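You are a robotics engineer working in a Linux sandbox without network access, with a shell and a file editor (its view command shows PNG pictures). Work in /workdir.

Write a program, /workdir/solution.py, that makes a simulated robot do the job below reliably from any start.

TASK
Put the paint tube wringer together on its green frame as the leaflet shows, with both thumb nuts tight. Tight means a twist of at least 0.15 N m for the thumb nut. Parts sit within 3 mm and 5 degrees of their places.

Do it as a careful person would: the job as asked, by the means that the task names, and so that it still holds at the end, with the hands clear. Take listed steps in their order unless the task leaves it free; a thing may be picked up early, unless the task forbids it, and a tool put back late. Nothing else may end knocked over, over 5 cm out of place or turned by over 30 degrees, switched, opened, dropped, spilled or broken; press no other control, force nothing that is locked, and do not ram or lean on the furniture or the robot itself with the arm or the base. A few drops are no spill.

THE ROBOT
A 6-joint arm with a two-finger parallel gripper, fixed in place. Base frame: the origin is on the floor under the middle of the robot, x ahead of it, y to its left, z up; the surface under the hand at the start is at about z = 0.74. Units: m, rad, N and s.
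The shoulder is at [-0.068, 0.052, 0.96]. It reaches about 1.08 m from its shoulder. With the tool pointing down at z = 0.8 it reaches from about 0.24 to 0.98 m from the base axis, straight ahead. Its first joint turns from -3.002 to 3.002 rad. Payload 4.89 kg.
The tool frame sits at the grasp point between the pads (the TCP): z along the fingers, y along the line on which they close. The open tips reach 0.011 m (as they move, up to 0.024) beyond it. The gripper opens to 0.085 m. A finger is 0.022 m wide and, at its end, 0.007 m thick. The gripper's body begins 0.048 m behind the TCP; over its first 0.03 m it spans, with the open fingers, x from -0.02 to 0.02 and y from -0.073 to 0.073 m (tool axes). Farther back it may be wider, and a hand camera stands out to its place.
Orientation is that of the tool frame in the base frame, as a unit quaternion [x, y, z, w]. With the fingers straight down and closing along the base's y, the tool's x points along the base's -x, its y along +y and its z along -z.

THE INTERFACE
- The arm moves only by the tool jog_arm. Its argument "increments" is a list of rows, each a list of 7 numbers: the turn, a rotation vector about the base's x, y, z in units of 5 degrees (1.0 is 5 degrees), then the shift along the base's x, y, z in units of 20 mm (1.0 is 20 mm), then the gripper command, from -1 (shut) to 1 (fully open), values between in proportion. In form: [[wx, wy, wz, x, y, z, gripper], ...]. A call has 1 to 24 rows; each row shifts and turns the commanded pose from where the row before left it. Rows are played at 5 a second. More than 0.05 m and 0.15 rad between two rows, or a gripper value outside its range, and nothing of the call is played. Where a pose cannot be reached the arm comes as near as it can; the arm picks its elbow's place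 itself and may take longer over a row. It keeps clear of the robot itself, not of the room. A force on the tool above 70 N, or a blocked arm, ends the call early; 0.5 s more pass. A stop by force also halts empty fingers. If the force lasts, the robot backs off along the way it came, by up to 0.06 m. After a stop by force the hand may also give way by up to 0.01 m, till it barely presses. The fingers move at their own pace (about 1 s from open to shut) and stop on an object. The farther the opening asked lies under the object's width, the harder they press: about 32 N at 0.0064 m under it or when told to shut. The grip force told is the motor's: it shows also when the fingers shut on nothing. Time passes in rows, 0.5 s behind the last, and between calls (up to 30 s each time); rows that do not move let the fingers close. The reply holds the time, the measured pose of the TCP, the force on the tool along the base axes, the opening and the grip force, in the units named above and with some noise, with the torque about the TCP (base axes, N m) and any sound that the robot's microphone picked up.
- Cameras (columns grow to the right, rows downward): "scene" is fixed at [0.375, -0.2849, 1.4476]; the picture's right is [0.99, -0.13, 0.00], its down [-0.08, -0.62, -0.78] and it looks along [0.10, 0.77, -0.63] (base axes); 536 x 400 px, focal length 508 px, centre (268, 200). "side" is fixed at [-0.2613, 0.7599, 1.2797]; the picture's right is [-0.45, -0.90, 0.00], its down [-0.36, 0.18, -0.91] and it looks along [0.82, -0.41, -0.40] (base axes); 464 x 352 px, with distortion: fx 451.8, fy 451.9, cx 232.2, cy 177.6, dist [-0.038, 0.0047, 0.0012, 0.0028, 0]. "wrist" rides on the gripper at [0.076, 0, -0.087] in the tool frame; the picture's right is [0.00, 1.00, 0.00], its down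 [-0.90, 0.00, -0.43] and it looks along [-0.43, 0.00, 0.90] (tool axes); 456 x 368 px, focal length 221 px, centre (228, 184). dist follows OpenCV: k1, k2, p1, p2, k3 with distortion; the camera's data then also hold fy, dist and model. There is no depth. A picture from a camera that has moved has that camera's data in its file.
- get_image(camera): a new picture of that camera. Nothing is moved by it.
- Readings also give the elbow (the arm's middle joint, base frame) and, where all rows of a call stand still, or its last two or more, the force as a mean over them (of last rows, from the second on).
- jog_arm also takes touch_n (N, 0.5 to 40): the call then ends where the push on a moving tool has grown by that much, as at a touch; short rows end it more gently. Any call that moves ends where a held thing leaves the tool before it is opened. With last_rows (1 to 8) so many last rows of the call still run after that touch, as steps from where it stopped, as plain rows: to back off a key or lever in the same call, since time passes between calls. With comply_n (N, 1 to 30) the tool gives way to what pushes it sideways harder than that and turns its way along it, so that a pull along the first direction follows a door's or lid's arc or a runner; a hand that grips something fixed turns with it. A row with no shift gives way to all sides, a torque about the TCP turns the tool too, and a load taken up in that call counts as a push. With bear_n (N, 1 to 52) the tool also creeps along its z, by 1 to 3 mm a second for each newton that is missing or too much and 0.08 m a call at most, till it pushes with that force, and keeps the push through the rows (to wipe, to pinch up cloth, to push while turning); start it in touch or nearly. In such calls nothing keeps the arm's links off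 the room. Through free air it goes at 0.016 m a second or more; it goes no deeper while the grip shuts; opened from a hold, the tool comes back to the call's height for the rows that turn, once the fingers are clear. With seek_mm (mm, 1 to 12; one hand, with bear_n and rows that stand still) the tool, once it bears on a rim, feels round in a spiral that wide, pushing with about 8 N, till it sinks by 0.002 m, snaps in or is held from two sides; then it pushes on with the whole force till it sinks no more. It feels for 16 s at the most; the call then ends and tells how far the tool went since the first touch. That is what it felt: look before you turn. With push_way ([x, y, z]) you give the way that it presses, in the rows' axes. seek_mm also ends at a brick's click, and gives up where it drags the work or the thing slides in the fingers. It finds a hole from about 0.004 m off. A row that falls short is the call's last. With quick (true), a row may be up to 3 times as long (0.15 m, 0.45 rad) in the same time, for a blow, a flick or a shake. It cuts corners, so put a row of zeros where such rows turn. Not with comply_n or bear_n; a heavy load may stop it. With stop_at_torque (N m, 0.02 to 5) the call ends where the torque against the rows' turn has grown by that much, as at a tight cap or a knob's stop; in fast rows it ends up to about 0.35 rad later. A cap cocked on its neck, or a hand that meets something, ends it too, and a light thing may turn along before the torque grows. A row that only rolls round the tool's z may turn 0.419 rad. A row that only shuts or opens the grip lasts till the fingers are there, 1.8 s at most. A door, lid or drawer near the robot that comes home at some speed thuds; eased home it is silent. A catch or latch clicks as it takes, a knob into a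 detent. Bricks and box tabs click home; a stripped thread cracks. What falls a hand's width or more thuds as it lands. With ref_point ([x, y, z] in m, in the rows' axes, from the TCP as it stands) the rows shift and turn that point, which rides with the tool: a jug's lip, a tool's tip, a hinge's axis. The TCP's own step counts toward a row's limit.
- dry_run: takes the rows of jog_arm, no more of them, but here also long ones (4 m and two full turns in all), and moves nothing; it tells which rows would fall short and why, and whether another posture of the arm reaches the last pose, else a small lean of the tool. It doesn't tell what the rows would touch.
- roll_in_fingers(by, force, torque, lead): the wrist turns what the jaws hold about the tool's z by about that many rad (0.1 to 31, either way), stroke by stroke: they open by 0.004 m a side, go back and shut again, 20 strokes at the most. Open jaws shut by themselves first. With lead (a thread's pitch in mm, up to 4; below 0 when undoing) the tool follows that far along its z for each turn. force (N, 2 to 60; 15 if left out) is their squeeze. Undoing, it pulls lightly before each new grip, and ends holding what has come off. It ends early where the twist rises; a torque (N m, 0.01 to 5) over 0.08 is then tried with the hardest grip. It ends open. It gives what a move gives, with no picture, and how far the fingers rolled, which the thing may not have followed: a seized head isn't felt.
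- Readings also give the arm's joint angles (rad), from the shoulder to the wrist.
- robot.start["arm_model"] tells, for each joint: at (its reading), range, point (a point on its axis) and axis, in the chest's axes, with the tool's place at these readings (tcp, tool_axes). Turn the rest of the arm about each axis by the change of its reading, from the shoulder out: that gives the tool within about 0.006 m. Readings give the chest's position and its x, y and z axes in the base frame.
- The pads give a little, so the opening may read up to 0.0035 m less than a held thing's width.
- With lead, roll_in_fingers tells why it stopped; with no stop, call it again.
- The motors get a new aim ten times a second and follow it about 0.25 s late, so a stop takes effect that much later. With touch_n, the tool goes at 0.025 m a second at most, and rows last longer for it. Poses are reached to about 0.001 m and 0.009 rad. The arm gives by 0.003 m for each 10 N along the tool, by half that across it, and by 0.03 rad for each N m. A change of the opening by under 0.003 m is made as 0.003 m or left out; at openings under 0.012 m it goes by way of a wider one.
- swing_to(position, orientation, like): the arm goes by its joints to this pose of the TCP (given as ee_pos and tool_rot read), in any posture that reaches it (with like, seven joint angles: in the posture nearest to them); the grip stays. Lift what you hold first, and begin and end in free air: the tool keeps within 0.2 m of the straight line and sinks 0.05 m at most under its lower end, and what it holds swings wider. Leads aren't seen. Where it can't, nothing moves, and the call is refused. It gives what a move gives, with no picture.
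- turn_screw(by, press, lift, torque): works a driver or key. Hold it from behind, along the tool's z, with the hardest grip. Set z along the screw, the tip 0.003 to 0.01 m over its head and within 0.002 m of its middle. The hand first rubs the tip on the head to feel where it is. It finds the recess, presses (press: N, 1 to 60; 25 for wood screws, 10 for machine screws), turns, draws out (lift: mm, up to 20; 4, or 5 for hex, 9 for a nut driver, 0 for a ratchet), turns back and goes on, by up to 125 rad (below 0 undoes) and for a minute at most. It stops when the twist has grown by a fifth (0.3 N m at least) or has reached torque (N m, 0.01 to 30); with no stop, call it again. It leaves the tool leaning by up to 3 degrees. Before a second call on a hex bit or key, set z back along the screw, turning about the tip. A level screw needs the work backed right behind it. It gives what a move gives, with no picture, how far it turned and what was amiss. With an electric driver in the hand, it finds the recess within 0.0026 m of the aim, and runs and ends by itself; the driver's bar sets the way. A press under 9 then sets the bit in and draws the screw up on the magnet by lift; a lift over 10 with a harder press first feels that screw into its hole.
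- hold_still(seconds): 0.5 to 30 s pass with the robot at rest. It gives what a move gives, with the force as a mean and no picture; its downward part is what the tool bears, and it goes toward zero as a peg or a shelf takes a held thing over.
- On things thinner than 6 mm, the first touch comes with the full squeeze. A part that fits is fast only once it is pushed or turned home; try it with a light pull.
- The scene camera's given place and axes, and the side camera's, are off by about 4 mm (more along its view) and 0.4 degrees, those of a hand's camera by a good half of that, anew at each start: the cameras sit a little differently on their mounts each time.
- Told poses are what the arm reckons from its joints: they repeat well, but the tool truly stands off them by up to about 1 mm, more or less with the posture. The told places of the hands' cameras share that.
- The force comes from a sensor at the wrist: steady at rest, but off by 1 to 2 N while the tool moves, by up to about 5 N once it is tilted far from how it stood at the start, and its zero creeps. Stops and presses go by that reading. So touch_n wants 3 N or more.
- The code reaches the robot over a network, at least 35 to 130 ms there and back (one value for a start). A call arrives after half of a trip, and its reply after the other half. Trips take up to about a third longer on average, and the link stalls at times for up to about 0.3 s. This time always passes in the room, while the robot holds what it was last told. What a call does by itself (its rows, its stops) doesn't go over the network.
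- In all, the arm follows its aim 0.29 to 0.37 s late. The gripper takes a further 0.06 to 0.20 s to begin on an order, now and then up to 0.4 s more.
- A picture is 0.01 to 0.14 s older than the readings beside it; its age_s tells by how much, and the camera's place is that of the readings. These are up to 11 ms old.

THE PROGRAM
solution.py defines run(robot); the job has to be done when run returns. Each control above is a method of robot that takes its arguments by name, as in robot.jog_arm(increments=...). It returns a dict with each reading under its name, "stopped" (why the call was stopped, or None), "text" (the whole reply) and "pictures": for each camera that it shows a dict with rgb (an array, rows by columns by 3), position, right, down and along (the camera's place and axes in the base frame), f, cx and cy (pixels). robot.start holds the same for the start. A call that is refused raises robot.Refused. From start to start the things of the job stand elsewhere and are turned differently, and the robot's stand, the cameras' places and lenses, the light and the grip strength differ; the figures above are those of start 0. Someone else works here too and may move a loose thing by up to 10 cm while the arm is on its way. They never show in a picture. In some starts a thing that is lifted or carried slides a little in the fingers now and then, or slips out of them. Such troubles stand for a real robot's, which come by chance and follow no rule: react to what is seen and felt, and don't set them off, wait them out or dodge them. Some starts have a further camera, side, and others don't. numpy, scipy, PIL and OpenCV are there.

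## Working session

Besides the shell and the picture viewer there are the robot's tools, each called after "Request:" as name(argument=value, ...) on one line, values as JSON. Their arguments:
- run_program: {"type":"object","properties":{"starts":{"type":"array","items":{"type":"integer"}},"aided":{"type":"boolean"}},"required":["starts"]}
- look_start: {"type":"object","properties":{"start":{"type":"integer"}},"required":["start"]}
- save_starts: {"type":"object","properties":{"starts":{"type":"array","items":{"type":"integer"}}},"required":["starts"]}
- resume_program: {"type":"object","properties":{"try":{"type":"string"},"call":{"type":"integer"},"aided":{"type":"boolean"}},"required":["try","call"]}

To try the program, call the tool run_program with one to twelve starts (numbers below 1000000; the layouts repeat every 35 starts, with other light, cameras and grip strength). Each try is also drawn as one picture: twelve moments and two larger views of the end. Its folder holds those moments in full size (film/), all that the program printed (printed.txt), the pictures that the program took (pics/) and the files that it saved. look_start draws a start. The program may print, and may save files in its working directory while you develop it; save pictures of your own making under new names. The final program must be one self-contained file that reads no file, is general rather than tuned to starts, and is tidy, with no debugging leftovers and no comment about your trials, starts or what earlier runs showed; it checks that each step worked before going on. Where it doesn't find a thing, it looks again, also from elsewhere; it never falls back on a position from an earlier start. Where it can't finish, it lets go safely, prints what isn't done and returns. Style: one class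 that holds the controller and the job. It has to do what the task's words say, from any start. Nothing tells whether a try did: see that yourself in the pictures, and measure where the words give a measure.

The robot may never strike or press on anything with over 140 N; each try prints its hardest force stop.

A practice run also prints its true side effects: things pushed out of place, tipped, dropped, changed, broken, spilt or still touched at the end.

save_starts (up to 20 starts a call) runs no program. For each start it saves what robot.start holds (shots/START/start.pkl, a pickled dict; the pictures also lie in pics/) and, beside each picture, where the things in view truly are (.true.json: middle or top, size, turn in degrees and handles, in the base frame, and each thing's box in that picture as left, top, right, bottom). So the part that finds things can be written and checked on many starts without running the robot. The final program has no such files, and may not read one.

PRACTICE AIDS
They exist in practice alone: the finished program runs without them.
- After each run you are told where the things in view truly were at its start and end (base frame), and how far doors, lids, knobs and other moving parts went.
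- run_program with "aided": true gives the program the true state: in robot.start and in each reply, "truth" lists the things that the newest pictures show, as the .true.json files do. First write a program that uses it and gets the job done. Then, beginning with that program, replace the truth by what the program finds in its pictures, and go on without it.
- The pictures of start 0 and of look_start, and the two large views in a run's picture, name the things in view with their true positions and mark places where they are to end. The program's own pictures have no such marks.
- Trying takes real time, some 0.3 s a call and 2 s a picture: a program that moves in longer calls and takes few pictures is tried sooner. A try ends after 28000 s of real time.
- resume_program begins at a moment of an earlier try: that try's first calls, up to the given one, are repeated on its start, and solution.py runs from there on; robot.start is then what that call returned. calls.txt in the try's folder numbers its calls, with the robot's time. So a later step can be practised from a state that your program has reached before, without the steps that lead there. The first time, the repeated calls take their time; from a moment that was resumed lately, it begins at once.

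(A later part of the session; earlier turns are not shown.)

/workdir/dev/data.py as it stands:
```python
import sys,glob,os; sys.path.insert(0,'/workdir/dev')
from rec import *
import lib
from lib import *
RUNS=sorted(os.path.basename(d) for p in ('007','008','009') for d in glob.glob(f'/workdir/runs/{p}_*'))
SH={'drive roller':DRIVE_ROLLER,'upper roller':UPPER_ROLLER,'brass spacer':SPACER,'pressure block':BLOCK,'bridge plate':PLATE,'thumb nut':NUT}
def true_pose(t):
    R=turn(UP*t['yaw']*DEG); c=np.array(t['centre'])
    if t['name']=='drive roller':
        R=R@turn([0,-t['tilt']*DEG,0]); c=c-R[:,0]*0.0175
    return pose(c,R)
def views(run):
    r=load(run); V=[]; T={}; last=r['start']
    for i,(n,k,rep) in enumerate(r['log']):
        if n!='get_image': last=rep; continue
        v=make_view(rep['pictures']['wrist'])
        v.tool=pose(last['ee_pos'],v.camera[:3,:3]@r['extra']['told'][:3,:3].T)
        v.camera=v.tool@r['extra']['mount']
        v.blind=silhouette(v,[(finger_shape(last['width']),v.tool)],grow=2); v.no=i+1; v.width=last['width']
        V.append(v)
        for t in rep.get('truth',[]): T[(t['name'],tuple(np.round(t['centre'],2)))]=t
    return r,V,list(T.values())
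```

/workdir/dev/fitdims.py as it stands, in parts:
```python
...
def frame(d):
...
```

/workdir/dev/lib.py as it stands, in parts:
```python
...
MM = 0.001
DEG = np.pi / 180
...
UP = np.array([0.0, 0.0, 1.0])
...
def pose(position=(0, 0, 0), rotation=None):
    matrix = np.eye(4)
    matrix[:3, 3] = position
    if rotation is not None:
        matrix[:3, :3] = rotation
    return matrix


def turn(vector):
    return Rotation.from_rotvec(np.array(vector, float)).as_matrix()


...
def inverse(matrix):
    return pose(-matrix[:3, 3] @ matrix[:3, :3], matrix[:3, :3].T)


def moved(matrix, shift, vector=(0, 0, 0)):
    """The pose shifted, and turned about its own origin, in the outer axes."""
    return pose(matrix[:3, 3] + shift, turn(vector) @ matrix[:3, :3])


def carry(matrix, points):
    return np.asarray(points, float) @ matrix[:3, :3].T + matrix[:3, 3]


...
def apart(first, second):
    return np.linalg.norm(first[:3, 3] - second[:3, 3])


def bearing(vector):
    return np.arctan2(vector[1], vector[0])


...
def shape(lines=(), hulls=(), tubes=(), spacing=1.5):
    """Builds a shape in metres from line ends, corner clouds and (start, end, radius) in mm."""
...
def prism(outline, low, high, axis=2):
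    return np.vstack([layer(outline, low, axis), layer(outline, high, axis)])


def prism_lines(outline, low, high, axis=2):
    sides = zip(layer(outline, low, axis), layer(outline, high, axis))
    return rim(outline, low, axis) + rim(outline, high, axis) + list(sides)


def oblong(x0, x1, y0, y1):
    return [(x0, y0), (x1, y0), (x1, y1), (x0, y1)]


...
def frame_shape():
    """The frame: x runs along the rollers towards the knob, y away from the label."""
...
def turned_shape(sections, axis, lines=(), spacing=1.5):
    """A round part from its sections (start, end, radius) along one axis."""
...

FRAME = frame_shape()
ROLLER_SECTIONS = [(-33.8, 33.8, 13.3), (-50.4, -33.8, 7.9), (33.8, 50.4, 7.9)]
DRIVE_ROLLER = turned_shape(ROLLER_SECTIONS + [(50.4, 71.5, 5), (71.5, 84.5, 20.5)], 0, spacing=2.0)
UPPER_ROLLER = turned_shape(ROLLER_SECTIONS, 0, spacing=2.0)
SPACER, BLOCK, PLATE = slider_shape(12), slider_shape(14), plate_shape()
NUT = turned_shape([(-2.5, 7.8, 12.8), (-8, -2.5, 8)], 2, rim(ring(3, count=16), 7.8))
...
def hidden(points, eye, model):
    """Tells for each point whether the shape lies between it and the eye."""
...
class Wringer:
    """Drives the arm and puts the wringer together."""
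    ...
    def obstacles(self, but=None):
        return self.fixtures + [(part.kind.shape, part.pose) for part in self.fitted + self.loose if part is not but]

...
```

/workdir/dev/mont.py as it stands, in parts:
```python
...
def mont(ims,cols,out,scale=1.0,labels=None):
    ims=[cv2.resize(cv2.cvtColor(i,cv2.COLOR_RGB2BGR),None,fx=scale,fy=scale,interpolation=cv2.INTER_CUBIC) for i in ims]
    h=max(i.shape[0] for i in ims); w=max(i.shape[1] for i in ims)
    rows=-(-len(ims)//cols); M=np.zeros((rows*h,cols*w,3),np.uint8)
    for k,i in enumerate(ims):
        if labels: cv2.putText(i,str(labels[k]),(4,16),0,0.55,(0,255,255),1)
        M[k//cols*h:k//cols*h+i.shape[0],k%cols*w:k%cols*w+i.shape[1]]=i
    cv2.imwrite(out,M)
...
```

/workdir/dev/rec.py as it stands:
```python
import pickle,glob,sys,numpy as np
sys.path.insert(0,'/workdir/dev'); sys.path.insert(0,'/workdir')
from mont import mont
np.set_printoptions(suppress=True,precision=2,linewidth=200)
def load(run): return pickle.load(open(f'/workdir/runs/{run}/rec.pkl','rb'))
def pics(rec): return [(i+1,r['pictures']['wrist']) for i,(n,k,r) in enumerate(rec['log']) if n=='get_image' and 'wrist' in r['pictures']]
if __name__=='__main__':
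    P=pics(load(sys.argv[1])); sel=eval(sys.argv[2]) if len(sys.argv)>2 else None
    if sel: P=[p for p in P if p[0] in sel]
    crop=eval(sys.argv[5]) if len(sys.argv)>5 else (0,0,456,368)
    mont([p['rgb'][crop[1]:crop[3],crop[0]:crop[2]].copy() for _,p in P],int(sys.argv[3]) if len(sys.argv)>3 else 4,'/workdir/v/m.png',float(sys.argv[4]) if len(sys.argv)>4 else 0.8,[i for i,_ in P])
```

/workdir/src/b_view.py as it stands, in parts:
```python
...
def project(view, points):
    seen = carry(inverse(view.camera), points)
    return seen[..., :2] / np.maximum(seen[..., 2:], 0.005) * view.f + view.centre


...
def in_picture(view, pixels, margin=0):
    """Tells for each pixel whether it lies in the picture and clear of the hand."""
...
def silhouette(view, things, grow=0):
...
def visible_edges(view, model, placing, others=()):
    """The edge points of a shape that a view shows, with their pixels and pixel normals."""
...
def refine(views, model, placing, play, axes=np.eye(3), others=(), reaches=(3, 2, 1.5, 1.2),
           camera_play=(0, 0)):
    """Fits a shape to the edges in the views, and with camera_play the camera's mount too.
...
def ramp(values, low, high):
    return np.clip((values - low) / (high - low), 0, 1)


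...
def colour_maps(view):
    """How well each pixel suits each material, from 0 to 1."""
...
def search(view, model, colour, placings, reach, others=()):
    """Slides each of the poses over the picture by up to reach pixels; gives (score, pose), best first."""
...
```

View /workdir/v/m.png

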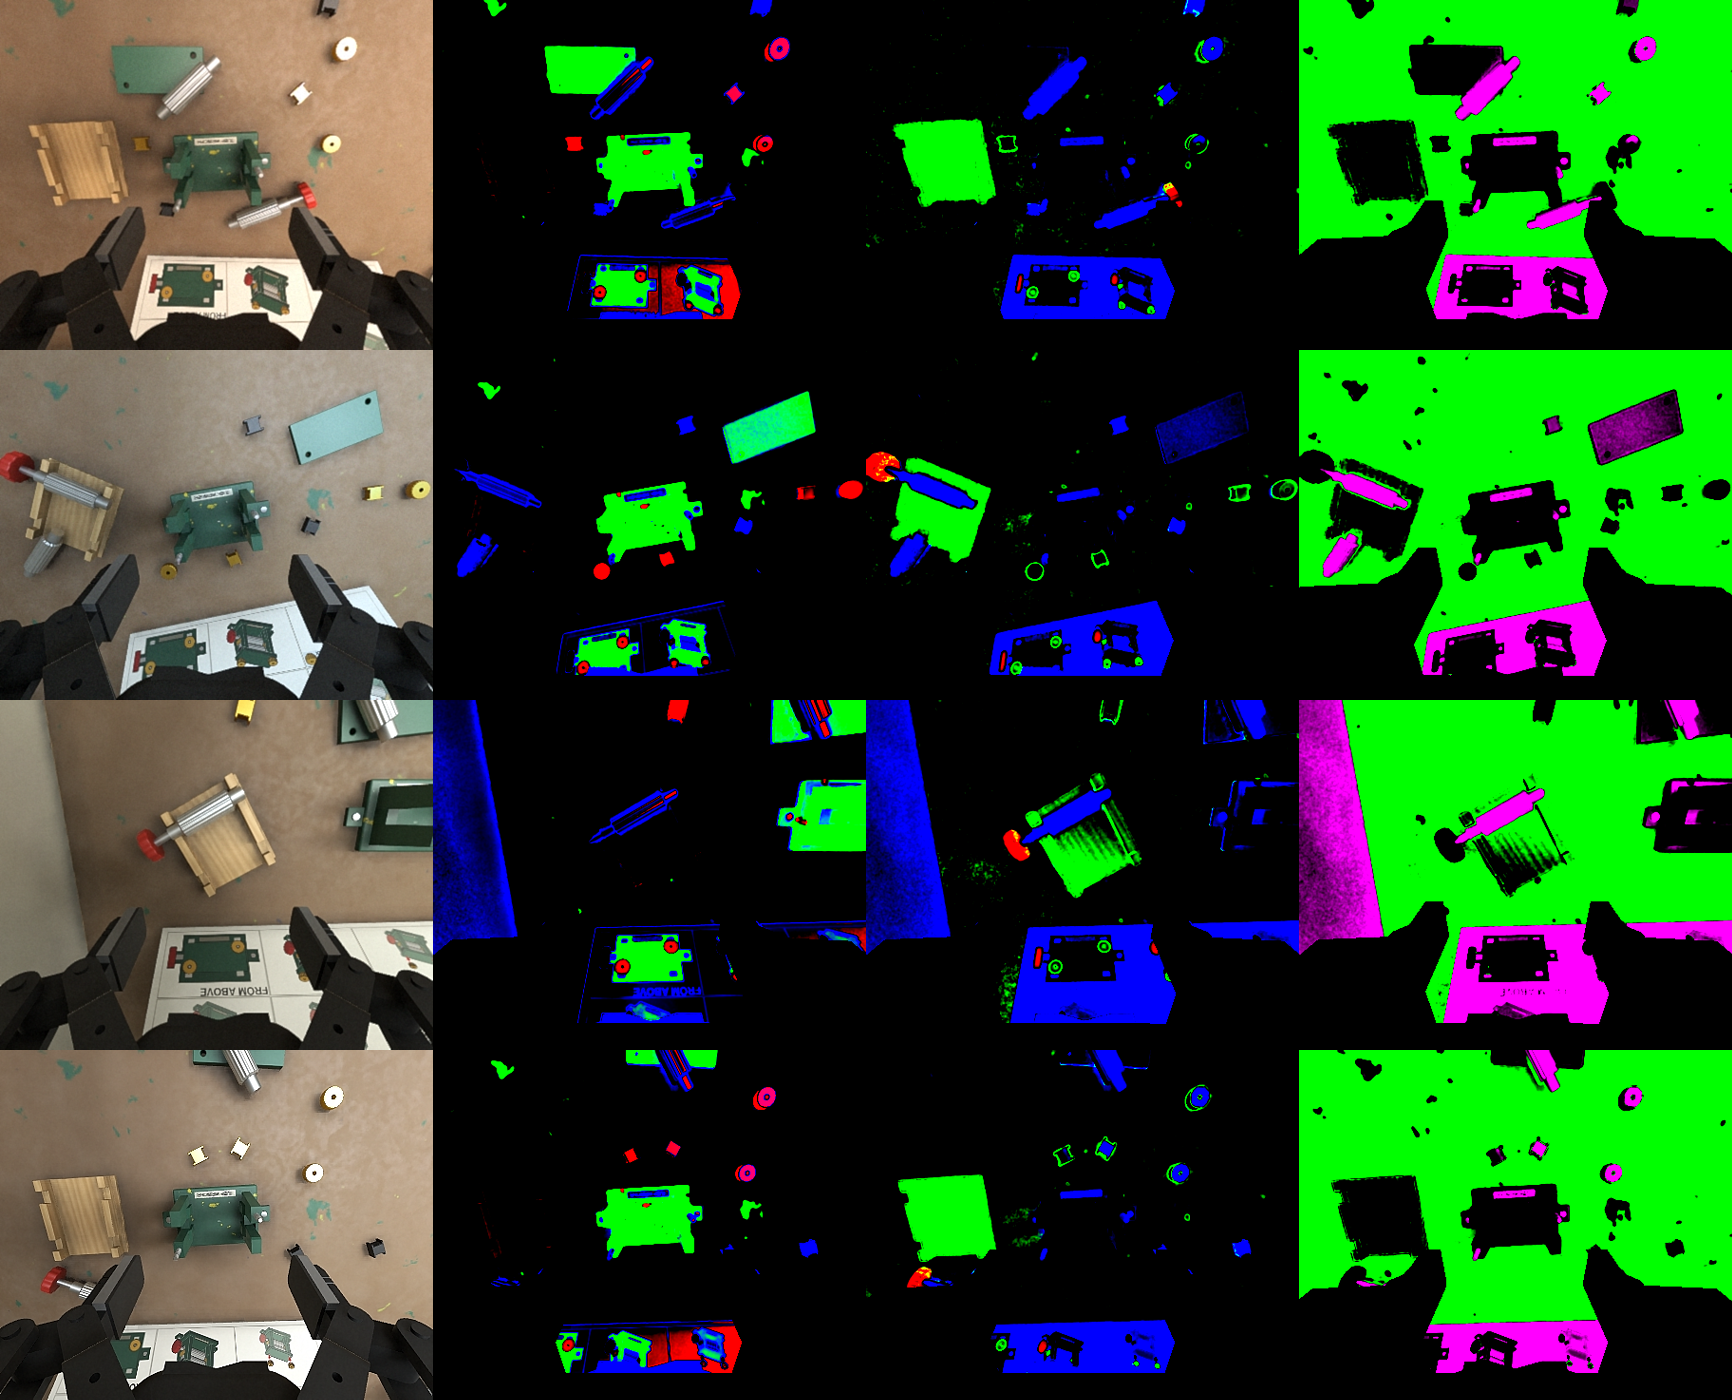

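```bash
cd /workdir && python3 - <<'EOF'
s=open('src/a_geom.py').read()
s=s.replace('''FRAME = frame_shape()
''','''def rest_shape():
    """The wooden roller rest: a board with two notched rails."""
    board = oblong(-55, 55, -60, 60)
    hulls, lines = [prism(board, 0, 6)], prism_lines(board, 0, 6)
    rail = [(-60, 6), (60, 6), (60, 26), (43, 26), (43, 16), (25, 16), (25, 26)]
    for side in (-1, 1):
        hulls.append(prism(oblong(side * 39, side * 49, -60, 60), 6, 26))
        lines += prism_lines(rail + [(-y, z) for y, z in rail[:1:-1]], side * 39, side * 49, 0)
    return shape(lines, hulls, spacing=3.0)


FRAME, ROLLER_REST = frame_shape(), rest_shape()
LEAFLET = shape(hulls=[prism([(-7, 0), (186, 0), (128, 266)], -212, 212, 0)])
LEAFLET_FOOT = shape(hulls=[prism(oblong(-210, 210, -7, 7), 0, 1)])
BENCH_END = shape(hulls=[prism(oblong(450, 600, -600, 600), 0, 500)])
KNOB = turned_shape([(71.5, 84.5, 20.5)], 0)
''')
s+='''

def turns_about(axis, degrees):
    return [pose(rotation=turn(np.eye(3)[axis] * angle * DEG)) for angle in degrees]


def make_kind(name, model, coats, seats, alike, width, rest, tips, **more):
    """A kind of part; lengths are given in mm.

    coats: its colours, each with the shape that bears it. seats: its places on the frame.
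    alike: the turns that leave it as it was. width: what the fingers span on it.
    rest: its middle's height over the table. tips: the finger tips' level on it.
    """
    details = dict(yaws=(0,), pitch=0, heights=(0,), grip_turn=0, offsets=(0,), play=(3, 3, 0.3, 0, 0, 8))
    return SimpleNamespace(
        name=name, shape=model, coats=coats, seats=[pose(np.array(seat) * MM) for seat in seats], alike=alike,
        width=width * MM, rest=rest * MM, tips=tips * MM, **{**details, **more})


ROLLS, HALF_TURNS = turns_about(0, range(-30, 31, 10)), turns_about(2, (0, 180))
DRIVE = make_kind("drive roller", DRIVE_ROLLER, {"steel": UPPER_ROLLER, "red": KNOB}, [(0, 0, 42)], ROLLS,
                  27, 15.5, -8, yaws=range(0, 360, 6), pitch=4, heights=(0, 8), offsets=(6, 0, -8, 14),
                  play=(4, 4, 4, 0, 4, 5))
UPPER = make_kind("upper roller", UPPER_ROLLER, {"steel": UPPER_ROLLER}, [(0, 0, 70)],
                  [half @ roll for half in HALF_TURNS for roll in ROLLS],
                  27, 13.5, -8, yaws=range(0, 180, 6), heights=(0, 9), offsets=(0, -10, 10), play=(4, 4, 4, 0, 5, 5))
SPACERS = make_kind("brass spacer", SPACER, {"brass": SPACER}, [(-45, 0, 56), (45, 0, 56)], HALF_TURNS,
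                    19, 6, 0, yaws=range(0, 180, 12), grip_turn=90)
BLOCKS = make_kind("pressure block", BLOCK, {"black": BLOCK}, [(-45, 0, 85), (45, 0, 85)], HALF_TURNS,
                   19, 7, -0.5, yaws=range(0, 180, 12), grip_turn=90)
BRIDGE = make_kind("bridge plate", PLATE, {"pale green": PLATE}, [(0, 0, 97)], HALF_TURNS,
                   56, 5, -3.5, yaws=range(0, 180, 6), offsets=(0, -12, 12), play=(4, 4, 0.3, 0, 0, 5))
NUTS = make_kind("thumb nut", NUT, {"brass": NUT}, [(-45, -18, 110), (45, 18, 110)],
                 turns_about(2, range(0, 360, 15)), 26, 8, -4, play=(3, 3, 0.3, 0, 0, 0))
LEAFLET_ORDER = (DRIVE, SPACERS, UPPER, BLOCKS, BRIDGE, NUTS)
'''
open('src/a_geom.py','w').write(s)

s=open('src/b_view.py').read()
s+='''

def contrast(view, model, colour, placing, others=()):
    """How much more a shape's inside suits a colour than its surroundings, and on how many pixels."""
    known = ~(view.blind | silhouette(view, others))
    inside = silhouette(view, [(model, placing)])
    around = silhouette(view, [(model, placing)], grow=3) & ~inside & known
    inside &= known
    if min(inside.sum(), around.sum()) < 20:
        return 0.0, 0
    return colour[inside].mean() - colour[around].mean(), inside.sum()


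def coat_map(view, kind):
    return np.max([colour_maps(view)[colour] for colour in kind.coats], axis=0)


# A chart is a map of the work area round the frame, seen from above.

CELL = 2 * MM
CHART = np.stack(np.meshgrid(np.arange(-0.48, 0.45, CELL), np.arange(-0.42, 0.33, CELL), [0.0]), axis=-1)[:, :, 0]


def chart(views, frame, colour, height, others=()):
    """The mean of a colour over the views at a height above the table; steep, near views count most."""
    points, sums = carry(frame, CHART + UP * height), 0
    for view in views:
        usable = np.float32(~(view.blind | silhouette(view, others, grow=1)))
        layers = cv2.remap(np.dstack([colour_maps(view)[colour] * usable, usable]),
                           np.float32(project(view, points)), None, cv2.INTER_LINEAR)
        rays = view.camera[:3, 3] - points
        sums = sums + layers * (0.3 * rays[..., 2:] / (rays ** 2).sum(axis=2, keepdims=True)) ** 3
    return np.float32(sums[..., 0] / (sums[..., 1] + 0.01))


def footprint(model, yaw, size):
    """A filter that weighs a shape's footprint against the band around it."""
    inside = np.zeros((2 * size + 1,) * 2, np.uint8)
    for corners in model.corners:
        cells = (corners @ turn(UP * yaw).T)[:, :2] / CELL + size
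        cv2.fillConvexPoly(inside, cv2.convexHull(cells.round().astype(np.int32)), 1)
    around = cv2.dilate(inside, np.ones((9, 9), np.uint8)) - inside
    return np.float32(inside / inside.sum() - around / around.sum())


def chart_peaks(views, frame, coats, height, yaws, others=(), count=1):
    """The poses at which the charts best show all coats of a thing."""
    charts = {colour: chart(views, frame, colour, height, others) for colour in coats}
    size = int(max(model.radius for model in coats.values()) / CELL) + 6
    scores = np.array([np.min([cv2.filter2D(charts[colour], -1, footprint(model, yaw * DEG, size))
                               for colour, model in coats.items()], axis=0) for yaw in yaws])
    best, peaks = scores.max(axis=0), []
    while len(peaks) < count and best.max() > 0.12:
        row, column = np.unravel_index(best.argmax(), best.shape)
        yaw = yaws[scores[:, row, column].argmax()]
        peaks.append(frame @ pose(CHART[row, column] + UP * height, turn(UP * yaw * DEG)))
        cv2.circle(best, (int(column), int(row)), size - 3, 0, -1)
    return peaks


def fit_part(views, kind, guess, yaws, others, screens, reach=8):
    """Fits a part near a guess, turned by any of the yaws: its pose and how sure that is.

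    others may hide its edges; screens are those of them that never lie under it.
    """
    sizes = [contrast(view, kind.shape, coat_map(view, kind), guess, screens)[1] for view in views]
    views = [views[k] for k in np.argsort(sizes)[::-1][:5] if sizes[k]]
    best = SimpleNamespace(kind=kind, pose=guess, score=0.0)
    for height in kind.heights if len(views) > 1 else (0,) * len(views):
        placings = [moved(guess, UP * height * MM, UP * yaw * DEG) for yaw in yaws]
        starts = [result for view in views[:2]
                  for result in search(view, kind.shape, coat_map(view, kind), placings, reach, screens)[:2]]
        for _, start in starts:
            fit = refine(views, kind.shape, start, kind.play, start[:3, :3], others, (3, 3, 2, 1.5, 1.2))
            shades, counts = np.array([contrast(view, kind.shape, coat_map(view, kind), fit.pose, screens)
                                       for view in views]).T
            shade = shades @ counts / max(counts.sum(), 1)
            score = fit.share * np.sqrt(max(0.0, shade))
            if score > best.score:
                best = SimpleNamespace(kind=kind, pose=fit.pose, score=score, share=fit.share, shade=shade)
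    return best
'''
open('src/b_view.py','w').write(s)

s=open('src/c_ctrl.py').read()
s+='''
    # The loose parts

    def screens(self, but=None):
        """The things that may hide a loose part but never lie under one."""
        return [thing for thing in self.obstacles(but) if all(thing[0] is not low for low in (PLATE, ROLLER_REST, BENCH_END))]

    def find_fixtures(self, views):
        self.fixtures = [(FRAME, self.frame), (BENCH_END, self.frame)]
        for model, coats, height, yaws in ((LEAFLET, {"paper": LEAFLET_FOOT}, 0.0, range(-30, 31, 2)),
                                           (ROLLER_REST, {"wood": ROLLER_REST}, 0.008, range(-90, 90, 4))):
            for peak in chart_peaks(views, self.frame, coats, height, yaws, self.screens()):
                self.fixtures.append((model, moved(peak, -UP * height)))

    def find_parts(self, views):
        """Finds the parts that aren't fitted yet; the likeliest finds come first and rule out others."""
        self.loose = []
        for kinds in ((DRIVE,), (UPPER,), (BRIDGE,), (SPACERS, BLOCKS, NUTS)):
            finds = []
            for kind in filter(self.missing, kinds):
                small = kind.shape.radius < 0.03
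                yaws = kind.yaws if small else (-6, -3, 0, 3, 6)
                for peak in chart_peaks(views, self.frame, kind.coats, kind.rest, kind.yaws[::4] if small else kind.yaws,
                                        self.screens(), count=6 if small else 2):
                    guess = peak @ pose(rotation=turn([0, -kind.pitch * DEG, 0]))
                    finds.append(fit_part(views, kind, guess, yaws, self.obstacles(), self.screens()))
            self.finds += finds
            for find in sorted(finds, key=lambda find: -find.score):
                if find.score > 0.2 and self.missing(find.kind) and all(apart(find.pose, part.pose) > 0.014 for part in self.loose):
                    self.loose.append(find)

    def missing(self, kind):
        return len(kind.seats) - sum(part.kind is kind for part in self.fitted + self.loose)
'''
open('src/c_ctrl.py','w').write(s)
EOF
cat src/a_geom.py src/b_view.py src/c_ctrl.py > dev/lib.py; cd dev; cat > det.py <<'EOF'
from data import *
import time
cv2.setNumThreads(1)
class R: pass
for run in (RUNS[int(sys.argv[1])::int(sys.argv[2])] if sys.argv[1].isdigit() and len(sys.argv[1])<3 else sys.argv[1:]):
    r,V,T=views(run); ro=R(); ro.start=r['start']; j=Wringer(ro); j.frame=r['extra']['frame']; j.table=j.frame[2,3]; j.finds=[]
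    t0=time.time(); j.find_fixtures(V); j.find_parts(V); o=[]
    for m,p in j.fixtures[2:]:
        name='leaflet' if m is LEAFLET else 'roller rest'; c=carry(p,(0,0.0895 if m is LEAFLET else 0,0))
        t=min((t for t in T if t['name']==name),key=lambda t:np.linalg.norm(t['centre'][:2]-c[:2]))
        o.append('%s %s %d'%(name[:2],np.int32(((t['centre']-c)@p[:3,:3])[:2]/MM),(bearing(p[:,0])/DEG-t['yaw']+90)%180-90))
    good=[]
    for t in T:
        if t['name'] not in SH: continue
        P=true_pose(t); c=[p for p in j.loose if p.kind.name==t['name']]
        if not c: o.append('MISSING '+t['name']); continue
        p=min(c,key=lambda p:apart(p.pose,P)); per=360 if 'drive' in t['name'] else 180
        dy=0 if 'nut' in t['name'] else (bearing(p.pose[:,0])/DEG-t['yaw']+per/2)%per-per/2
        bad=apart(p.pose,P)>0.003 or abs(dy)>3
        o.append('%s%s %.2f'%(t['name'][:2]+t['name'][-1],' BAD %s %.0f'%(np.round((p.pose-P)[:3,3]/MM,1),dy) if bad else '',p.score))
    rej=[f for f in j.finds if all(f is not p for p in j.loose)]
    conf=[(p.score-f.score,f.kind.name) for f in rej for p in j.loose if apart(f.pose,p.pose)<0.014 and f.kind is not p.kind]
    fal=[(round(f.score,2),f.kind.name[:7]) for f in rej if all(apart(f.pose,p.pose)>0.014 for p in j.loose)]
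    print(run[9:],'%.0fs'%(time.time()-t0),'|'.join(o),'margin %.2f'%min(conf)[0],'false',max(fal,default=None),flush=True)
EOF
export OMP_NUM_THREADS=1; python3 det.py 0 2 > o0.txt & python3 det.py 1 2 > o1.txt; wait; cat o0.txt o1.txt | sed 's/np.float64//'
```

```text
0 20s le [ 0 -3] 0|ro [2 0] -1|drr 0.49|upr 0.56|brr 0.68|prk 0.69|brr 0.72|prk 0.75|bre 0.79|tht 0.58|tht 0.73 margin 0.35 false ((0.46), 'upper r')
1 18s le [ 0 -4] 0|ro [2 0] -2|drr BAD [ 0.3 -0.2  3.2] -0 0.49|upr BAD [ 88.7 705.1   2.8] 68 0.31|brr 0.53|prk 0.53|brr 0.50|prk 0.50|bre 0.75|tht 0.58|tht 0.59 margin 0.34 false ((0.37), 'pressur')
12 15s le [ 3 -5] 0|ro [ 1 -1] -1|drr 0.44|upr 0.52|brr 0.49|prk 0.62|brr 0.57|prk 0.61|bre 0.71|tht 0.56|tht 0.56 margin 0.33 false ((0.52), 'upper r')
14 16s le [ 0 -4] 0|ro [1 0] 1|drr 0.54|upr 0.52|brr 0.74|prk 0.70|brr 0.67|prk 0.72|bre 0.92|tht 0.75|tht 0.65 margin 0.44 false ((0.51), 'pressur')
2 19s le [-1 -3] 0|ro [1 0] -1|drr BAD [1.  0.5 3.4] -0 0.42|upr 0.49|brr 0.61|prk 0.51|brr 0.63|prk 0.65|bre 0.73|tht 0.71|tht 0.78 margin 0.38 false ((0.49), 'upper r')
5 18s le [ 0 -4] 0|ro [1 0] 1|drr 0.55|upr BAD [115.3 641.9  -7.6] -31 0.42|brr 0.70|prk 0.70|brr 0.73|prk 0.67|bre 0.58|tht 0.67|tht 0.64 margin 0.41 false ((0.32), 'upper r')
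7 18s le [-2 -4] 0|ro [1 0] -1|drr 0.52|upr 0.48|brr 0.57|prk 0.53|brr 0.55|prk 0.63|bre 0.85|tht 0.65|tht 0.61 margin 0.35 false ((0.37), 'pressur')
16 16s le [-1 -4] 0|ro [1 0] 1|drr 0.57|upr BAD [405.  384.8   9.8] -88 0.41|brr 0.67|prk 0.67|brr 0.70|prk 0.62|bre 0.76|tht 0.66|tht 0.58 margin 0.31 false ((0.41), 'thumb n')
20 21s le [ 0 -5] 0|ro [2 0] 1|drr 0.44|upr 0.50|brr 0.57|prk 0.68|brr 0.61|prk 0.60|bre 0.66|tht 0.61|tht 0.71 margin 0.37 false ((0.31), 'upper r')
23 19s le [ 1 -3] 0|ro [2 0] -2|drr 0.50|upr 0.56|brr 0.63|prk 0.72|brr 0.64|prk 0.67|bre 0.78|tht 0.68|tht 0.78 margin 0.38 false ((0.34), 'upper r')
26 19s le [-7 -5] 1|ro [2 0] 2|drr 0.52|upr BAD [423.5 455.9  -6.4] 66 0.54|brr 0.57|prk 0.51|brr 0.49|prk 0.48|bre 0.61|tht 0.61|tht 0.52 margin 0.29 false ((0.45), 'upper r')
30 16s le [ 0 -4] 0|ro [1 0] -2|drr 0.53|upr 0.59|brr 0.61|prk 0.61|brr 0.67|prk 0.57|bre 0.86|tht 0.67|tht 0.67 margin 0.39 false ((0.28), 'upper r')
32 15s le [-1 -4] 0|ro [2 1] 0|drr 0.39|upr 0.55|brr 0.60|prk 0.68|brr 0.71|prk 0.69|bre 0.78|tht 0.68|tht 0.77 margin 0.41 false ((0.54), 'upper r')
27 21s le [-1 -4] 0|ro [1 0] 1|drr 0.53|upr 0.45|brr 0.64|prk 0.69|brr 0.75|prk 0.70|bre 0.84|tht 0.58|tht 0.69 margin 0.36 false ((0.3), 'upper r')
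10 15s le [-1 -3] 0|ro [24  0] 89|drr 0.41|upr 0.57|brr 0.52|prk 0.64|brr 0.53|prk 0.56|bre 0.81|tht 0.58|tht 0.46 margin 0.25 false ((0.38), 'upper r')
13 17s le [ 1 -4] 0|ro [2 0] -1|drr BAD [ 1.2  0.8 -2.7] -0 0.51|upr 0.64|brr 0.59|prk 0.63|brr 0.58|prk 0.57|bre 0.74|tht 0.77|tht 0.57 margin 0.33 false ((0.23), 'thumb n')
15 22s le [ 1 -4] 1|ro [1 0] -1|drr 0.47|upr 0.48|brr 0.69|prk 0.68|brr 0.65|prk 0.63|bre 0.83|tht 0.71|tht 0.77 margin 0.45 false ((0.58), 'brass s')
3 18s le [ 7 -2] 0|ro [1 0] -1|drr 0.50|upr 0.54|brr 0.65|prk 0.69|brr 0.69|prk 0.66|bre 0.73|tht 0.78|tht 0.75 margin 0.43 false ((0.51), 'pressur')
6 19s le [ 1 -4] 0|ro [1 0] -1|drr 0.37|upr 0.47|brr 0.63|prk BAD [-2.9 -1.3 -0.2] -1 0.51|brr 0.54|prk 0.48|bre 0.65|tht 0.55|tht 0.62 margin 0.28 false ((0.26), 'brass s')
9 17s le [-1 -3] 0|ro [1 0] 1|drr BAD [-0.7 -1.   3.4] 0 0.58|upr 0.50|brr 0.62|prk 0.65|brr 0.62|prk 0.64|bre 0.88|tht 0.61|tht 0.56 margin 0.34 false ((0.46), 'upper r')
18 16s le [ 0 -2] 0|ro [23  0] -85|drr 0.44|upr 0.54|brr 0.52|prk 0.51|brr 0.51|prk 0.58|bre 0.69|tht 0.63|tht 0.62 margin 0.28 false ((0.26), 'thumb n')
21 19s le [ 3 -4] 1|ro [2 0] 2|drr 0.55|upr 0.55|brr 0.69|prk 0.68|brr 0.69|prk 0.61|bre 0.82|tht 0.68|tht 0.62 margin 0.41 false ((0.28), 'upper r')
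24 16s le [ 0 -4] 0|ro [2 0] 2|drr 0.51|upr 0.47|brr 0.62|prk 0.56|brr 0.61|prk 0.61|bre 0.85|tht 0.54|tht 0.71 margin 0.34 false ((0.4), 'upper r')
28 16s le [ 0 -3] 0|ro [1 0] -1|drr 0.61|upr 0.58|brr 0.63|prk 0.72|brr 0.73|prk 0.71|bre 0.93|tht 0.82|tht 0.75 margin 0.36 false ((0.34), 'pressur')
31 15s le [ 0 -4] -1|ro [1 0] -2|drr 0.59|upr 0.58|brr 0.69|prk 0.71|brr 0.68|prk 0.66|bre 0.91|tht 0.61|tht 0.67 margin 0.25 false ((0.58), 'upper r')
33 16s le [ 1 -5] -1|ro [0 0] -2|drr 0.54|upr 0.58|brr 0.65|prk 0.62|brr 0.64|prk BAD [-1.  -2.1  0.8] 89 0.31|bre 0.80|tht 0.71|tht 0.68 margin 0.40 false ((0.48), 'upper r')
```

```bash
cd /workdir/dev; cat > det2.py <<'EOF'
from data import *
cv2.setNumThreads(2)
class R: pass
def crop(V,kind,P,others=(),k=0,half=40,z=4):
    sizes=[contrast(v,kind.shape,coat_map(v,kind),P,others)[1] for v in V]; v=V[np.argsort(sizes)[::-1][k]]
    im=cv2.resize(np.uint8(v.image),None,fx=z,fy=z,interpolation=cv2.INTER_CUBIC)
    for p in visible_edges(v,kind.shape,P,others)[1]: cv2.circle(im,tuple(np.int32((p+0.5)*z)),1,(0,255,255),-1)
    x,y=np.clip(np.int32(project(v,P[:3,3])*z),0,(456*z,368*z)); h=half*z
    return np.pad(im,((h,h),(h,h),(0,0)))[y:y+2*h,x:x+2*h].copy()
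if __name__=='__main__':
  out=[];lab=[]
  for run in sys.argv[1:]:
    r,V,T=views(run); ro=R(); ro.start=r['start']; j=Wringer(ro); j.frame=r['extra']['frame']; j.table=j.frame[2,3]; j.finds=[]
    j.find_fixtures(V); j.find_parts(V)
    for f in j.finds:
        ok=[t for t in T if t['name']==f.kind.name and apart(true_pose(t),f.pose)<0.003 and ('nut' in t['name'] or abs((bearing(f.pose[:,0])/DEG-t['yaw']+90)%180-90)<4)]
        if not ok and f.score>0.3:
            print(run,f.kind.name,np.round(carry(inverse(j.frame),f.pose[:3,3])/MM),round(f.share,2),round(f.shade,2))
            out.append(crop(V,f.kind,f.pose,j.fixtures,half=50,z=3)); lab.append(run[9:]+' '+f.kind.name[:7]+' %.2f'%f.score)
  mont(out[:24],6,'../v/m.png',1,lab)
EOF
python3 det2.py 008_start1 008_start14 008_start15 009_start26 009_start33 008_start6 008_start5
```

```text
008_start1 drive roller [ 261. -137.   16.] 0.62 0.61
008_start1 upper roller [-409.  328.   15.] 0.41 0.57
008_start1 pressure block [ 245. -212.    7.] 0.52 0.51
008_start14 pressure block [-411.  236.    7.] 0.6 0.72
008_start15 brass spacer [-399.  171.    6.] 0.69 0.72
008_start15 thumb nut [-396.  171.    8.] 0.72 0.6
009_start26 upper roller [-409.  289.   15.] 0.62 0.78
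009_start33 upper roller [-408.  325.   15.] 0.57 0.72
009_start33 pressure block [  1. 107.   7.] 0.36 0.71
008_start6 pressure block [-277.  -25.    7.] 0.61 0.69
008_start5 upper roller [-408.  329.   16.] 0.49 0.72
008_start5 upper roller [ -32. -212.   22.] 0.43 0.57
```

View /workdir/v/m.png

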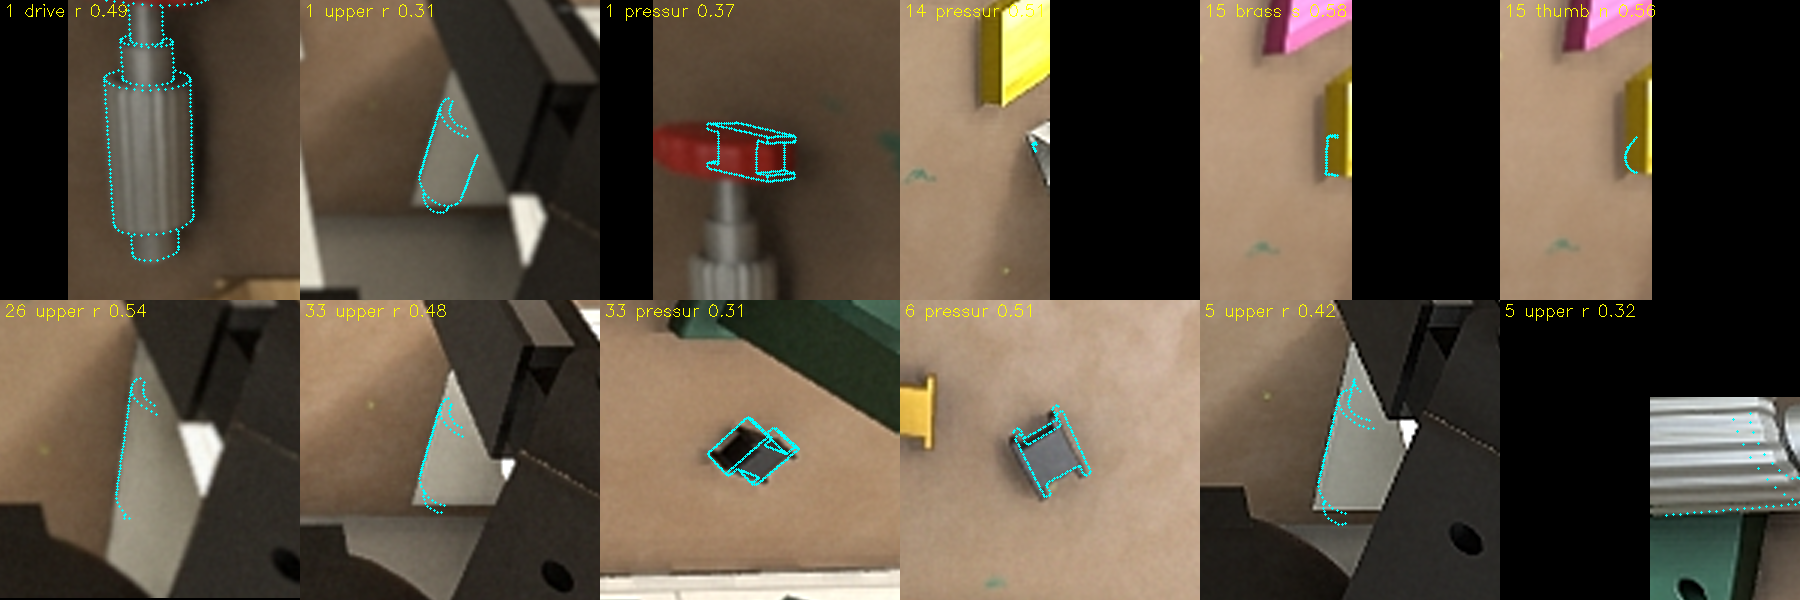

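```bash
cd /workdir && python3 - <<'EOF'
s=open('src/b_view.py').read()
a=s.index('def contrast'); b=s.index('def coat_map')
s=s[:a]+'''def contrast(view, model, colour, placing, others=()):
    """How much more a shape's inside suits a colour than its surroundings do."""
    known = ~(view.blind | silhouette(view, others))
    inside = silhouette(view, [(model, placing)])
    around = silhouette(view, [(model, placing)], grow=3) & ~inside & known
    inside &= known
    return colour[inside].mean() - colour[around].mean() if min(inside.sum(), around.sum()) > 20 else 0.0


def exposure(view, model, placing, others=()):
    """The share of a shape that is in the picture and not behind the hand or the others."""
    points = carry(placing, model.points[::4])
    shown = in_picture(view, project(view, points), 4)
    for other, where in others:
        back = inverse(where)
        shown[shown] = ~hidden(carry(back, points[shown]), carry(back, view.camera[:3, 3]), other)
    return shown.mean()


'''+s[b:]
a=s.index('def fit_part')
s=s[:a]+'''def fit_part(views, kind, guess, yaws, others, screens, reach=8):
    """Fits a part near a guess, turned by any of the yaws: its pose and how sure that is.

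    others may hide its edges; screens are those of them that never lie under it.
    """
    shown = np.array([exposure(view, kind.shape, guess, screens) for view in views])
    worth = shown ** 3 / [apart(view.camera, guess) for view in views]
    order = [k for k in np.argsort(-worth)[:5] if worth[k] > 0.15 * worth.max()]
    views, best = [views[k] for k in order], SimpleNamespace(kind=kind, pose=guess, score=0.0)
    for height in kind.heights if len(views) > 1 else (0,):
        placings = [moved(guess, UP * height * MM, UP * yaw * DEG) for yaw in yaws]
        for view in views[:2]:
            for _, start in distinct(search(view, kind.shape, coat_map(view, kind), placings, reach, screens)):
                fit = refine(views, kind.shape, start, kind.play, start[:3, :3], others, (3, 3, 2, 1.5, 1.2))
                shade = np.average([contrast(each, kind.shape, coat_map(each, kind), fit.pose, screens)
                                    for each in views], weights=worth[order])
                whole = max(exposure(each, kind.shape, fit.pose, screens) for each in views)
                score = fit.share * np.sqrt(max(0.0, shade)) * ramp(whole, 0.3, 0.9)
                if score > best.score:
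                    best = SimpleNamespace(kind=kind, pose=fit.pose, score=score, share=fit.share, shade=shade)
    return best


def distinct(results, count=3):
    """The best of the search's results that are turned clearly apart."""
    chosen = []
    for score, placing in results:
        if len(chosen) < count and all(abs(placing[:3, 0] @ other[:3, 0]) < 0.96 for _, other in chosen):
            chosen.append((score, placing))
    return chosen
'''
s=s.replace("np.arange(-0.42, 0.33, CELL)","np.arange(-0.42, 0.27, CELL)")
open('src/b_view.py','w').write(s)
EOF
cat src/a_geom.py src/b_view.py src/c_ctrl.py > dev/lib.py; cd dev; sed -i 's/sizes=\[contrast(v,kind.shape,coat_map(v,kind),P,others)\[1\] for v in V\]/sizes=[exposure(v,kind.shape,P,others)**3\/apart(v.camera,P) for v in V]/' det2.py
export OMP_NUM_THREADS=1; python3 det.py 0 2 > o0.txt & python3 det.py 1 2 > o1.txt; wait; cat o0.txt o1.txt | sed 's/np.float64//; s/le \[.*|ro[^|]*|//'
```

```text
0 12s drr 0.53|upr 0.54|brr 0.68|prk 0.72|brr 0.74|prk 0.74|bre 0.81|tht 0.58|tht 0.73 margin 0.36 false ((0.22), 'brass s')
1 12s drr BAD [ 0.3 -0.1  3.3] -0 0.52|upr BAD [566.3 -42.4   3.8] 68 0.30|brr 0.53|prk 0.51|brr 0.41|prk 0.50|bre 0.73|tht 0.66|tht 0.58 margin 0.23 false ((0.29), 'upper r')
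12 11s drr 0.43|upr 0.57|brr 0.59|prk 0.64|brr 0.56|prk 0.57|bre 0.74|tht 0.63|tht 0.59 margin 0.33 false ((0.19), 'brass s')
14 12s drr 0.54|upr 0.54|brr 0.73|prk 0.72|brr 0.66|prk 0.72|bre 0.94|tht 0.78|tht 0.66 margin 0.39 false ((0.25), 'thumb n')
2 16s drr BAD [0.8 0.1 3.1] -0 0.47|upr 0.56|brr 0.60|prk 0.51|brr 0.66|prk 0.62|bre 0.72|tht 0.76|tht 0.78 margin 0.39 false ((0.41), 'upper r')
5 16s drr 0.59|upr 0.55|brr 0.72|prk 0.69|brr 0.72|prk 0.66|bre 0.77|tht 0.67|tht 0.64 margin 0.40 false ((0.45), 'upper r')
7 14s drr 0.52|upr 0.45|brr 0.63|prk 0.60|brr 0.56|prk 0.61|bre 0.85|tht 0.62|tht 0.61 margin 0.36 false ((0.19), 'thumb n')
16 17s drr 0.57|upr 0.50|brr 0.61|prk 0.67|brr 0.69|prk 0.67|bre 0.83|tht 0.63|tht 0.58 margin 0.31 false ((0.4), 'thumb n')
20 15s drr 0.47|upr 0.49|brr 0.50|prk 0.72|brr 0.64|prk 0.61|bre 0.55|tht 0.60|tht 0.73 margin 0.32 false ((0.43), 'upper r')
23 14s drr BAD [-1.3  0.7  3.8] 0 0.49|upr 0.56|brr 0.58|prk 0.68|brr 0.64|prk 0.70|bre 0.87|tht 0.69|tht 0.78 margin 0.34 false ((0.37), 'pressur')
26 16s drr 0.57|upr 0.47|brr 0.57|prk 0.50|brr 0.47|prk 0.47|bre 0.71|tht 0.60|tht 0.57 margin 0.27 false ((0.22), 'thumb n')
30 15s drr 0.54|upr 0.57|brr 0.61|prk 0.62|brr 0.67|prk 0.56|bre 0.74|tht 0.67|tht 0.68 margin 0.41 false ((0.38), 'upper r')
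32 16s drr 0.51|upr 0.58|brr 0.61|prk 0.65|brr 0.75|prk 0.70|bre 0.77|tht 0.66|tht 0.75 margin 0.41 false ((0.26), 'thumb n')
27 11s drr 0.58|upr 0.55|brr 0.60|prk 0.68|brr 0.75|prk 0.70|bre 0.79|tht 0.62|tht 0.68 margin 0.38 false ((0.36), 'upper r')
10 12s drr 0.42|upr 0.43|brr 0.47|prk 0.53|brr 0.61|prk 0.51|bre 0.78|tht 0.55|tht 0.59 margin 0.22 false ((0.19), 'thumb n')
13 11s drr 0.57|upr 0.61|brr 0.52|prk 0.62|brr 0.62|prk 0.62|bre 0.72|tht 0.79|tht 0.55 margin 0.29 false ((0.38), 'upper r')
15 11s drr 0.50|upr 0.48|brr 0.78|prk 0.68|brr 0.62|prk 0.64|bre 0.87|tht 0.71|tht 0.79 margin 0.41 false ((0.13), 'pressur')
3 14s drr 0.58|upr 0.54|brr 0.60|prk 0.70|brr 0.66|prk 0.68|bre 0.78|tht 0.78|tht 0.76 margin 0.40 false ((0.2), 'brass s')
6 15s drr 0.47|upr 0.47|brr 0.56|prk BAD [-3.  -1.8 -0.2] -3 0.50|brr 0.51|prk 0.54|bre 0.64|tht 0.59|tht 0.61 margin 0.26 false ((0.24), 'thumb n')
9 13s drr BAD [-0.9 -0.9  4. ] 0 0.58|upr 0.42|brr 0.58|prk 0.63|brr 0.62|prk 0.64|bre 0.89|tht 0.61|tht 0.58 margin 0.37 false ((0.39), 'upper r')
18 16s drr 0.48|upr 0.56|brr 0.53|prk BAD [ 0.3 -1.9  0.9] 3 0.56|brr 0.62|prk 0.59|bre 0.75|tht 0.65|tht 0.67 margin 0.29 false ((0.21), 'brass s')
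21 19s drr 0.57|upr 0.61|brr 0.71|prk 0.69|brr 0.69|prk 0.61|bre 0.84|tht 0.61|tht 0.66 margin 0.39 false ((0.23), 'pressur')
24 13s drr 0.53|upr BAD [-161.8 -570.1   -8.7] 16 0.35|brr 0.62|prk 0.59|brr 0.61|prk 0.59|bre 0.63|tht 0.57|tht 0.76 margin 0.36 false ((0.25), 'upper r')
28 17s drr 0.66|upr 0.53|brr 0.64|prk 0.67|brr 0.73|prk 0.71|bre 0.93|tht 0.81|tht 0.77 margin 0.39 false ((0.21), 'thumb n')
31 16s drr 0.58|upr 0.61|brr 0.70|prk 0.70|brr 0.68|prk 0.65|bre 0.93|tht 0.62|tht 0.67 margin 0.36 false ((0.2), 'brass s')
33 18s drr 0.53|upr 0.59|brr 0.68|prk 0.61|brr 0.64|prk 0.70|bre 0.82|tht 0.70|tht 0.69 margin 0.41 false ((0.22), 'brass s')
```

```bash
cd /workdir/dev; python3 det2.py 008_start1 009_start24 008_start2 008_start9 009_start16 009_start23 009_start20; python3 - <<'EOF'
from data import *
for run in ('008_start1','009_start24','008_start9','008_start2'):
    r,V,T=views(run)
    for t in T:
        if 'roller' in t['name'] and 'rest' not in t['name']: print(run,t,carry(inverse(r['extra']['frame']),t['centre']))
EOF
```

```text
008_start1 drive roller [ 261. -137.   16.] 0.61 0.74
008_start1 upper roller [458. 137.  16.] 0.57 0.28
009_start24 upper roller [458. 140.  14.] 0.68 0.35
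008_start2 drive roller [ -34. -197.   16.] 0.6 0.63
008_start2 upper roller [462. 147.  10.] 0.74 0.4
008_start9 drive roller [327. -64.  17.] 0.65 0.79
008_start9 upper roller [460. 148.  12.] 0.67 0.34
009_start16 brass spacer [-398.  171.    6.] 0.48 0.61
009_start16 thumb nut [-391.  167.    8.] 0.54 0.53
009_start23 drive roller [ 315. -115.   17.] 0.57 0.72
009_start23 pressure block [-345.  177.    7.] 0.48 0.6
009_start20 upper roller [459. 144.  15.] 0.71 0.38
008_start1 {'name': 'drive roller', 'centre': [0.716, 0.297, 0.757], 'size': [0.136, 0.042, 0.042], 'yaw': -149.0, 'tilt': 12, 'foot_top_z': [0.727, 0.786]} [ 0.26 -0.15  0.02]
008_start1 {'name': 'upper roller', 'centre': [0.498, 0.403, 0.753], 'size': [0.101, 0.027, 0.027], 'yaw': 156.0, 'tilt': 0, 'foot_top_z': [0.74, 0.767]} [ 0.03 -0.23  0.01]
009_start24 {'name': 'drive roller', 'centre': [0.068, -0.74, 0.757], 'size': [0.136, 0.042, 0.042], 'yaw': -39.0, 'tilt': 14, 'foot_top_z': [0.727, 0.787]} [ 0.29 -0.2   0.02]
009_start24 {'name': 'upper roller', 'centre': [0.348, -0.531, 0.763], 'size': [0.101, 0.027, 0.027], 'yaw': 118.0, 'tilt': 0, 'foot_top_z': [0.75, 0.777]} [-0.06 -0.15  0.02]
008_start9 {'name': 'drive roller', 'centre': [0.857, 0.26, 0.757], 'size': [0.136, 0.042, 0.042], 'yaw': -118.0, 'tilt': 14, 'foot_top_z': [0.727, 0.787]} [ 0.33 -0.08  0.02]
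008_start9 {'name': 'upper roller', 'centre': [0.885, 0.509, 0.753], 'size': [0.101, 0.027, 0.027], 'yaw': 101.0, 'tilt': 0, 'foot_top_z': [0.74, 0.767]} [0.18 0.12 0.01]
008_start2 {'name': 'drive roller', 'centre': [0.386, 0.424, 0.757], 'size': [0.136, 0.042, 0.042], 'yaw': -45.0, 'tilt': 15, 'foot_top_z': [0.727, 0.787]} [-0.02 -0.2   0.02]
008_start2 {'name': 'upper roller', 'centre': [0.517, 0.286, 0.753], 'size': [0.101, 0.027, 0.027], 'yaw': -21.0, 'tilt': 0, 'foot_top_z': [0.74, 0.767]} [ 0.17 -0.2   0.01]
```

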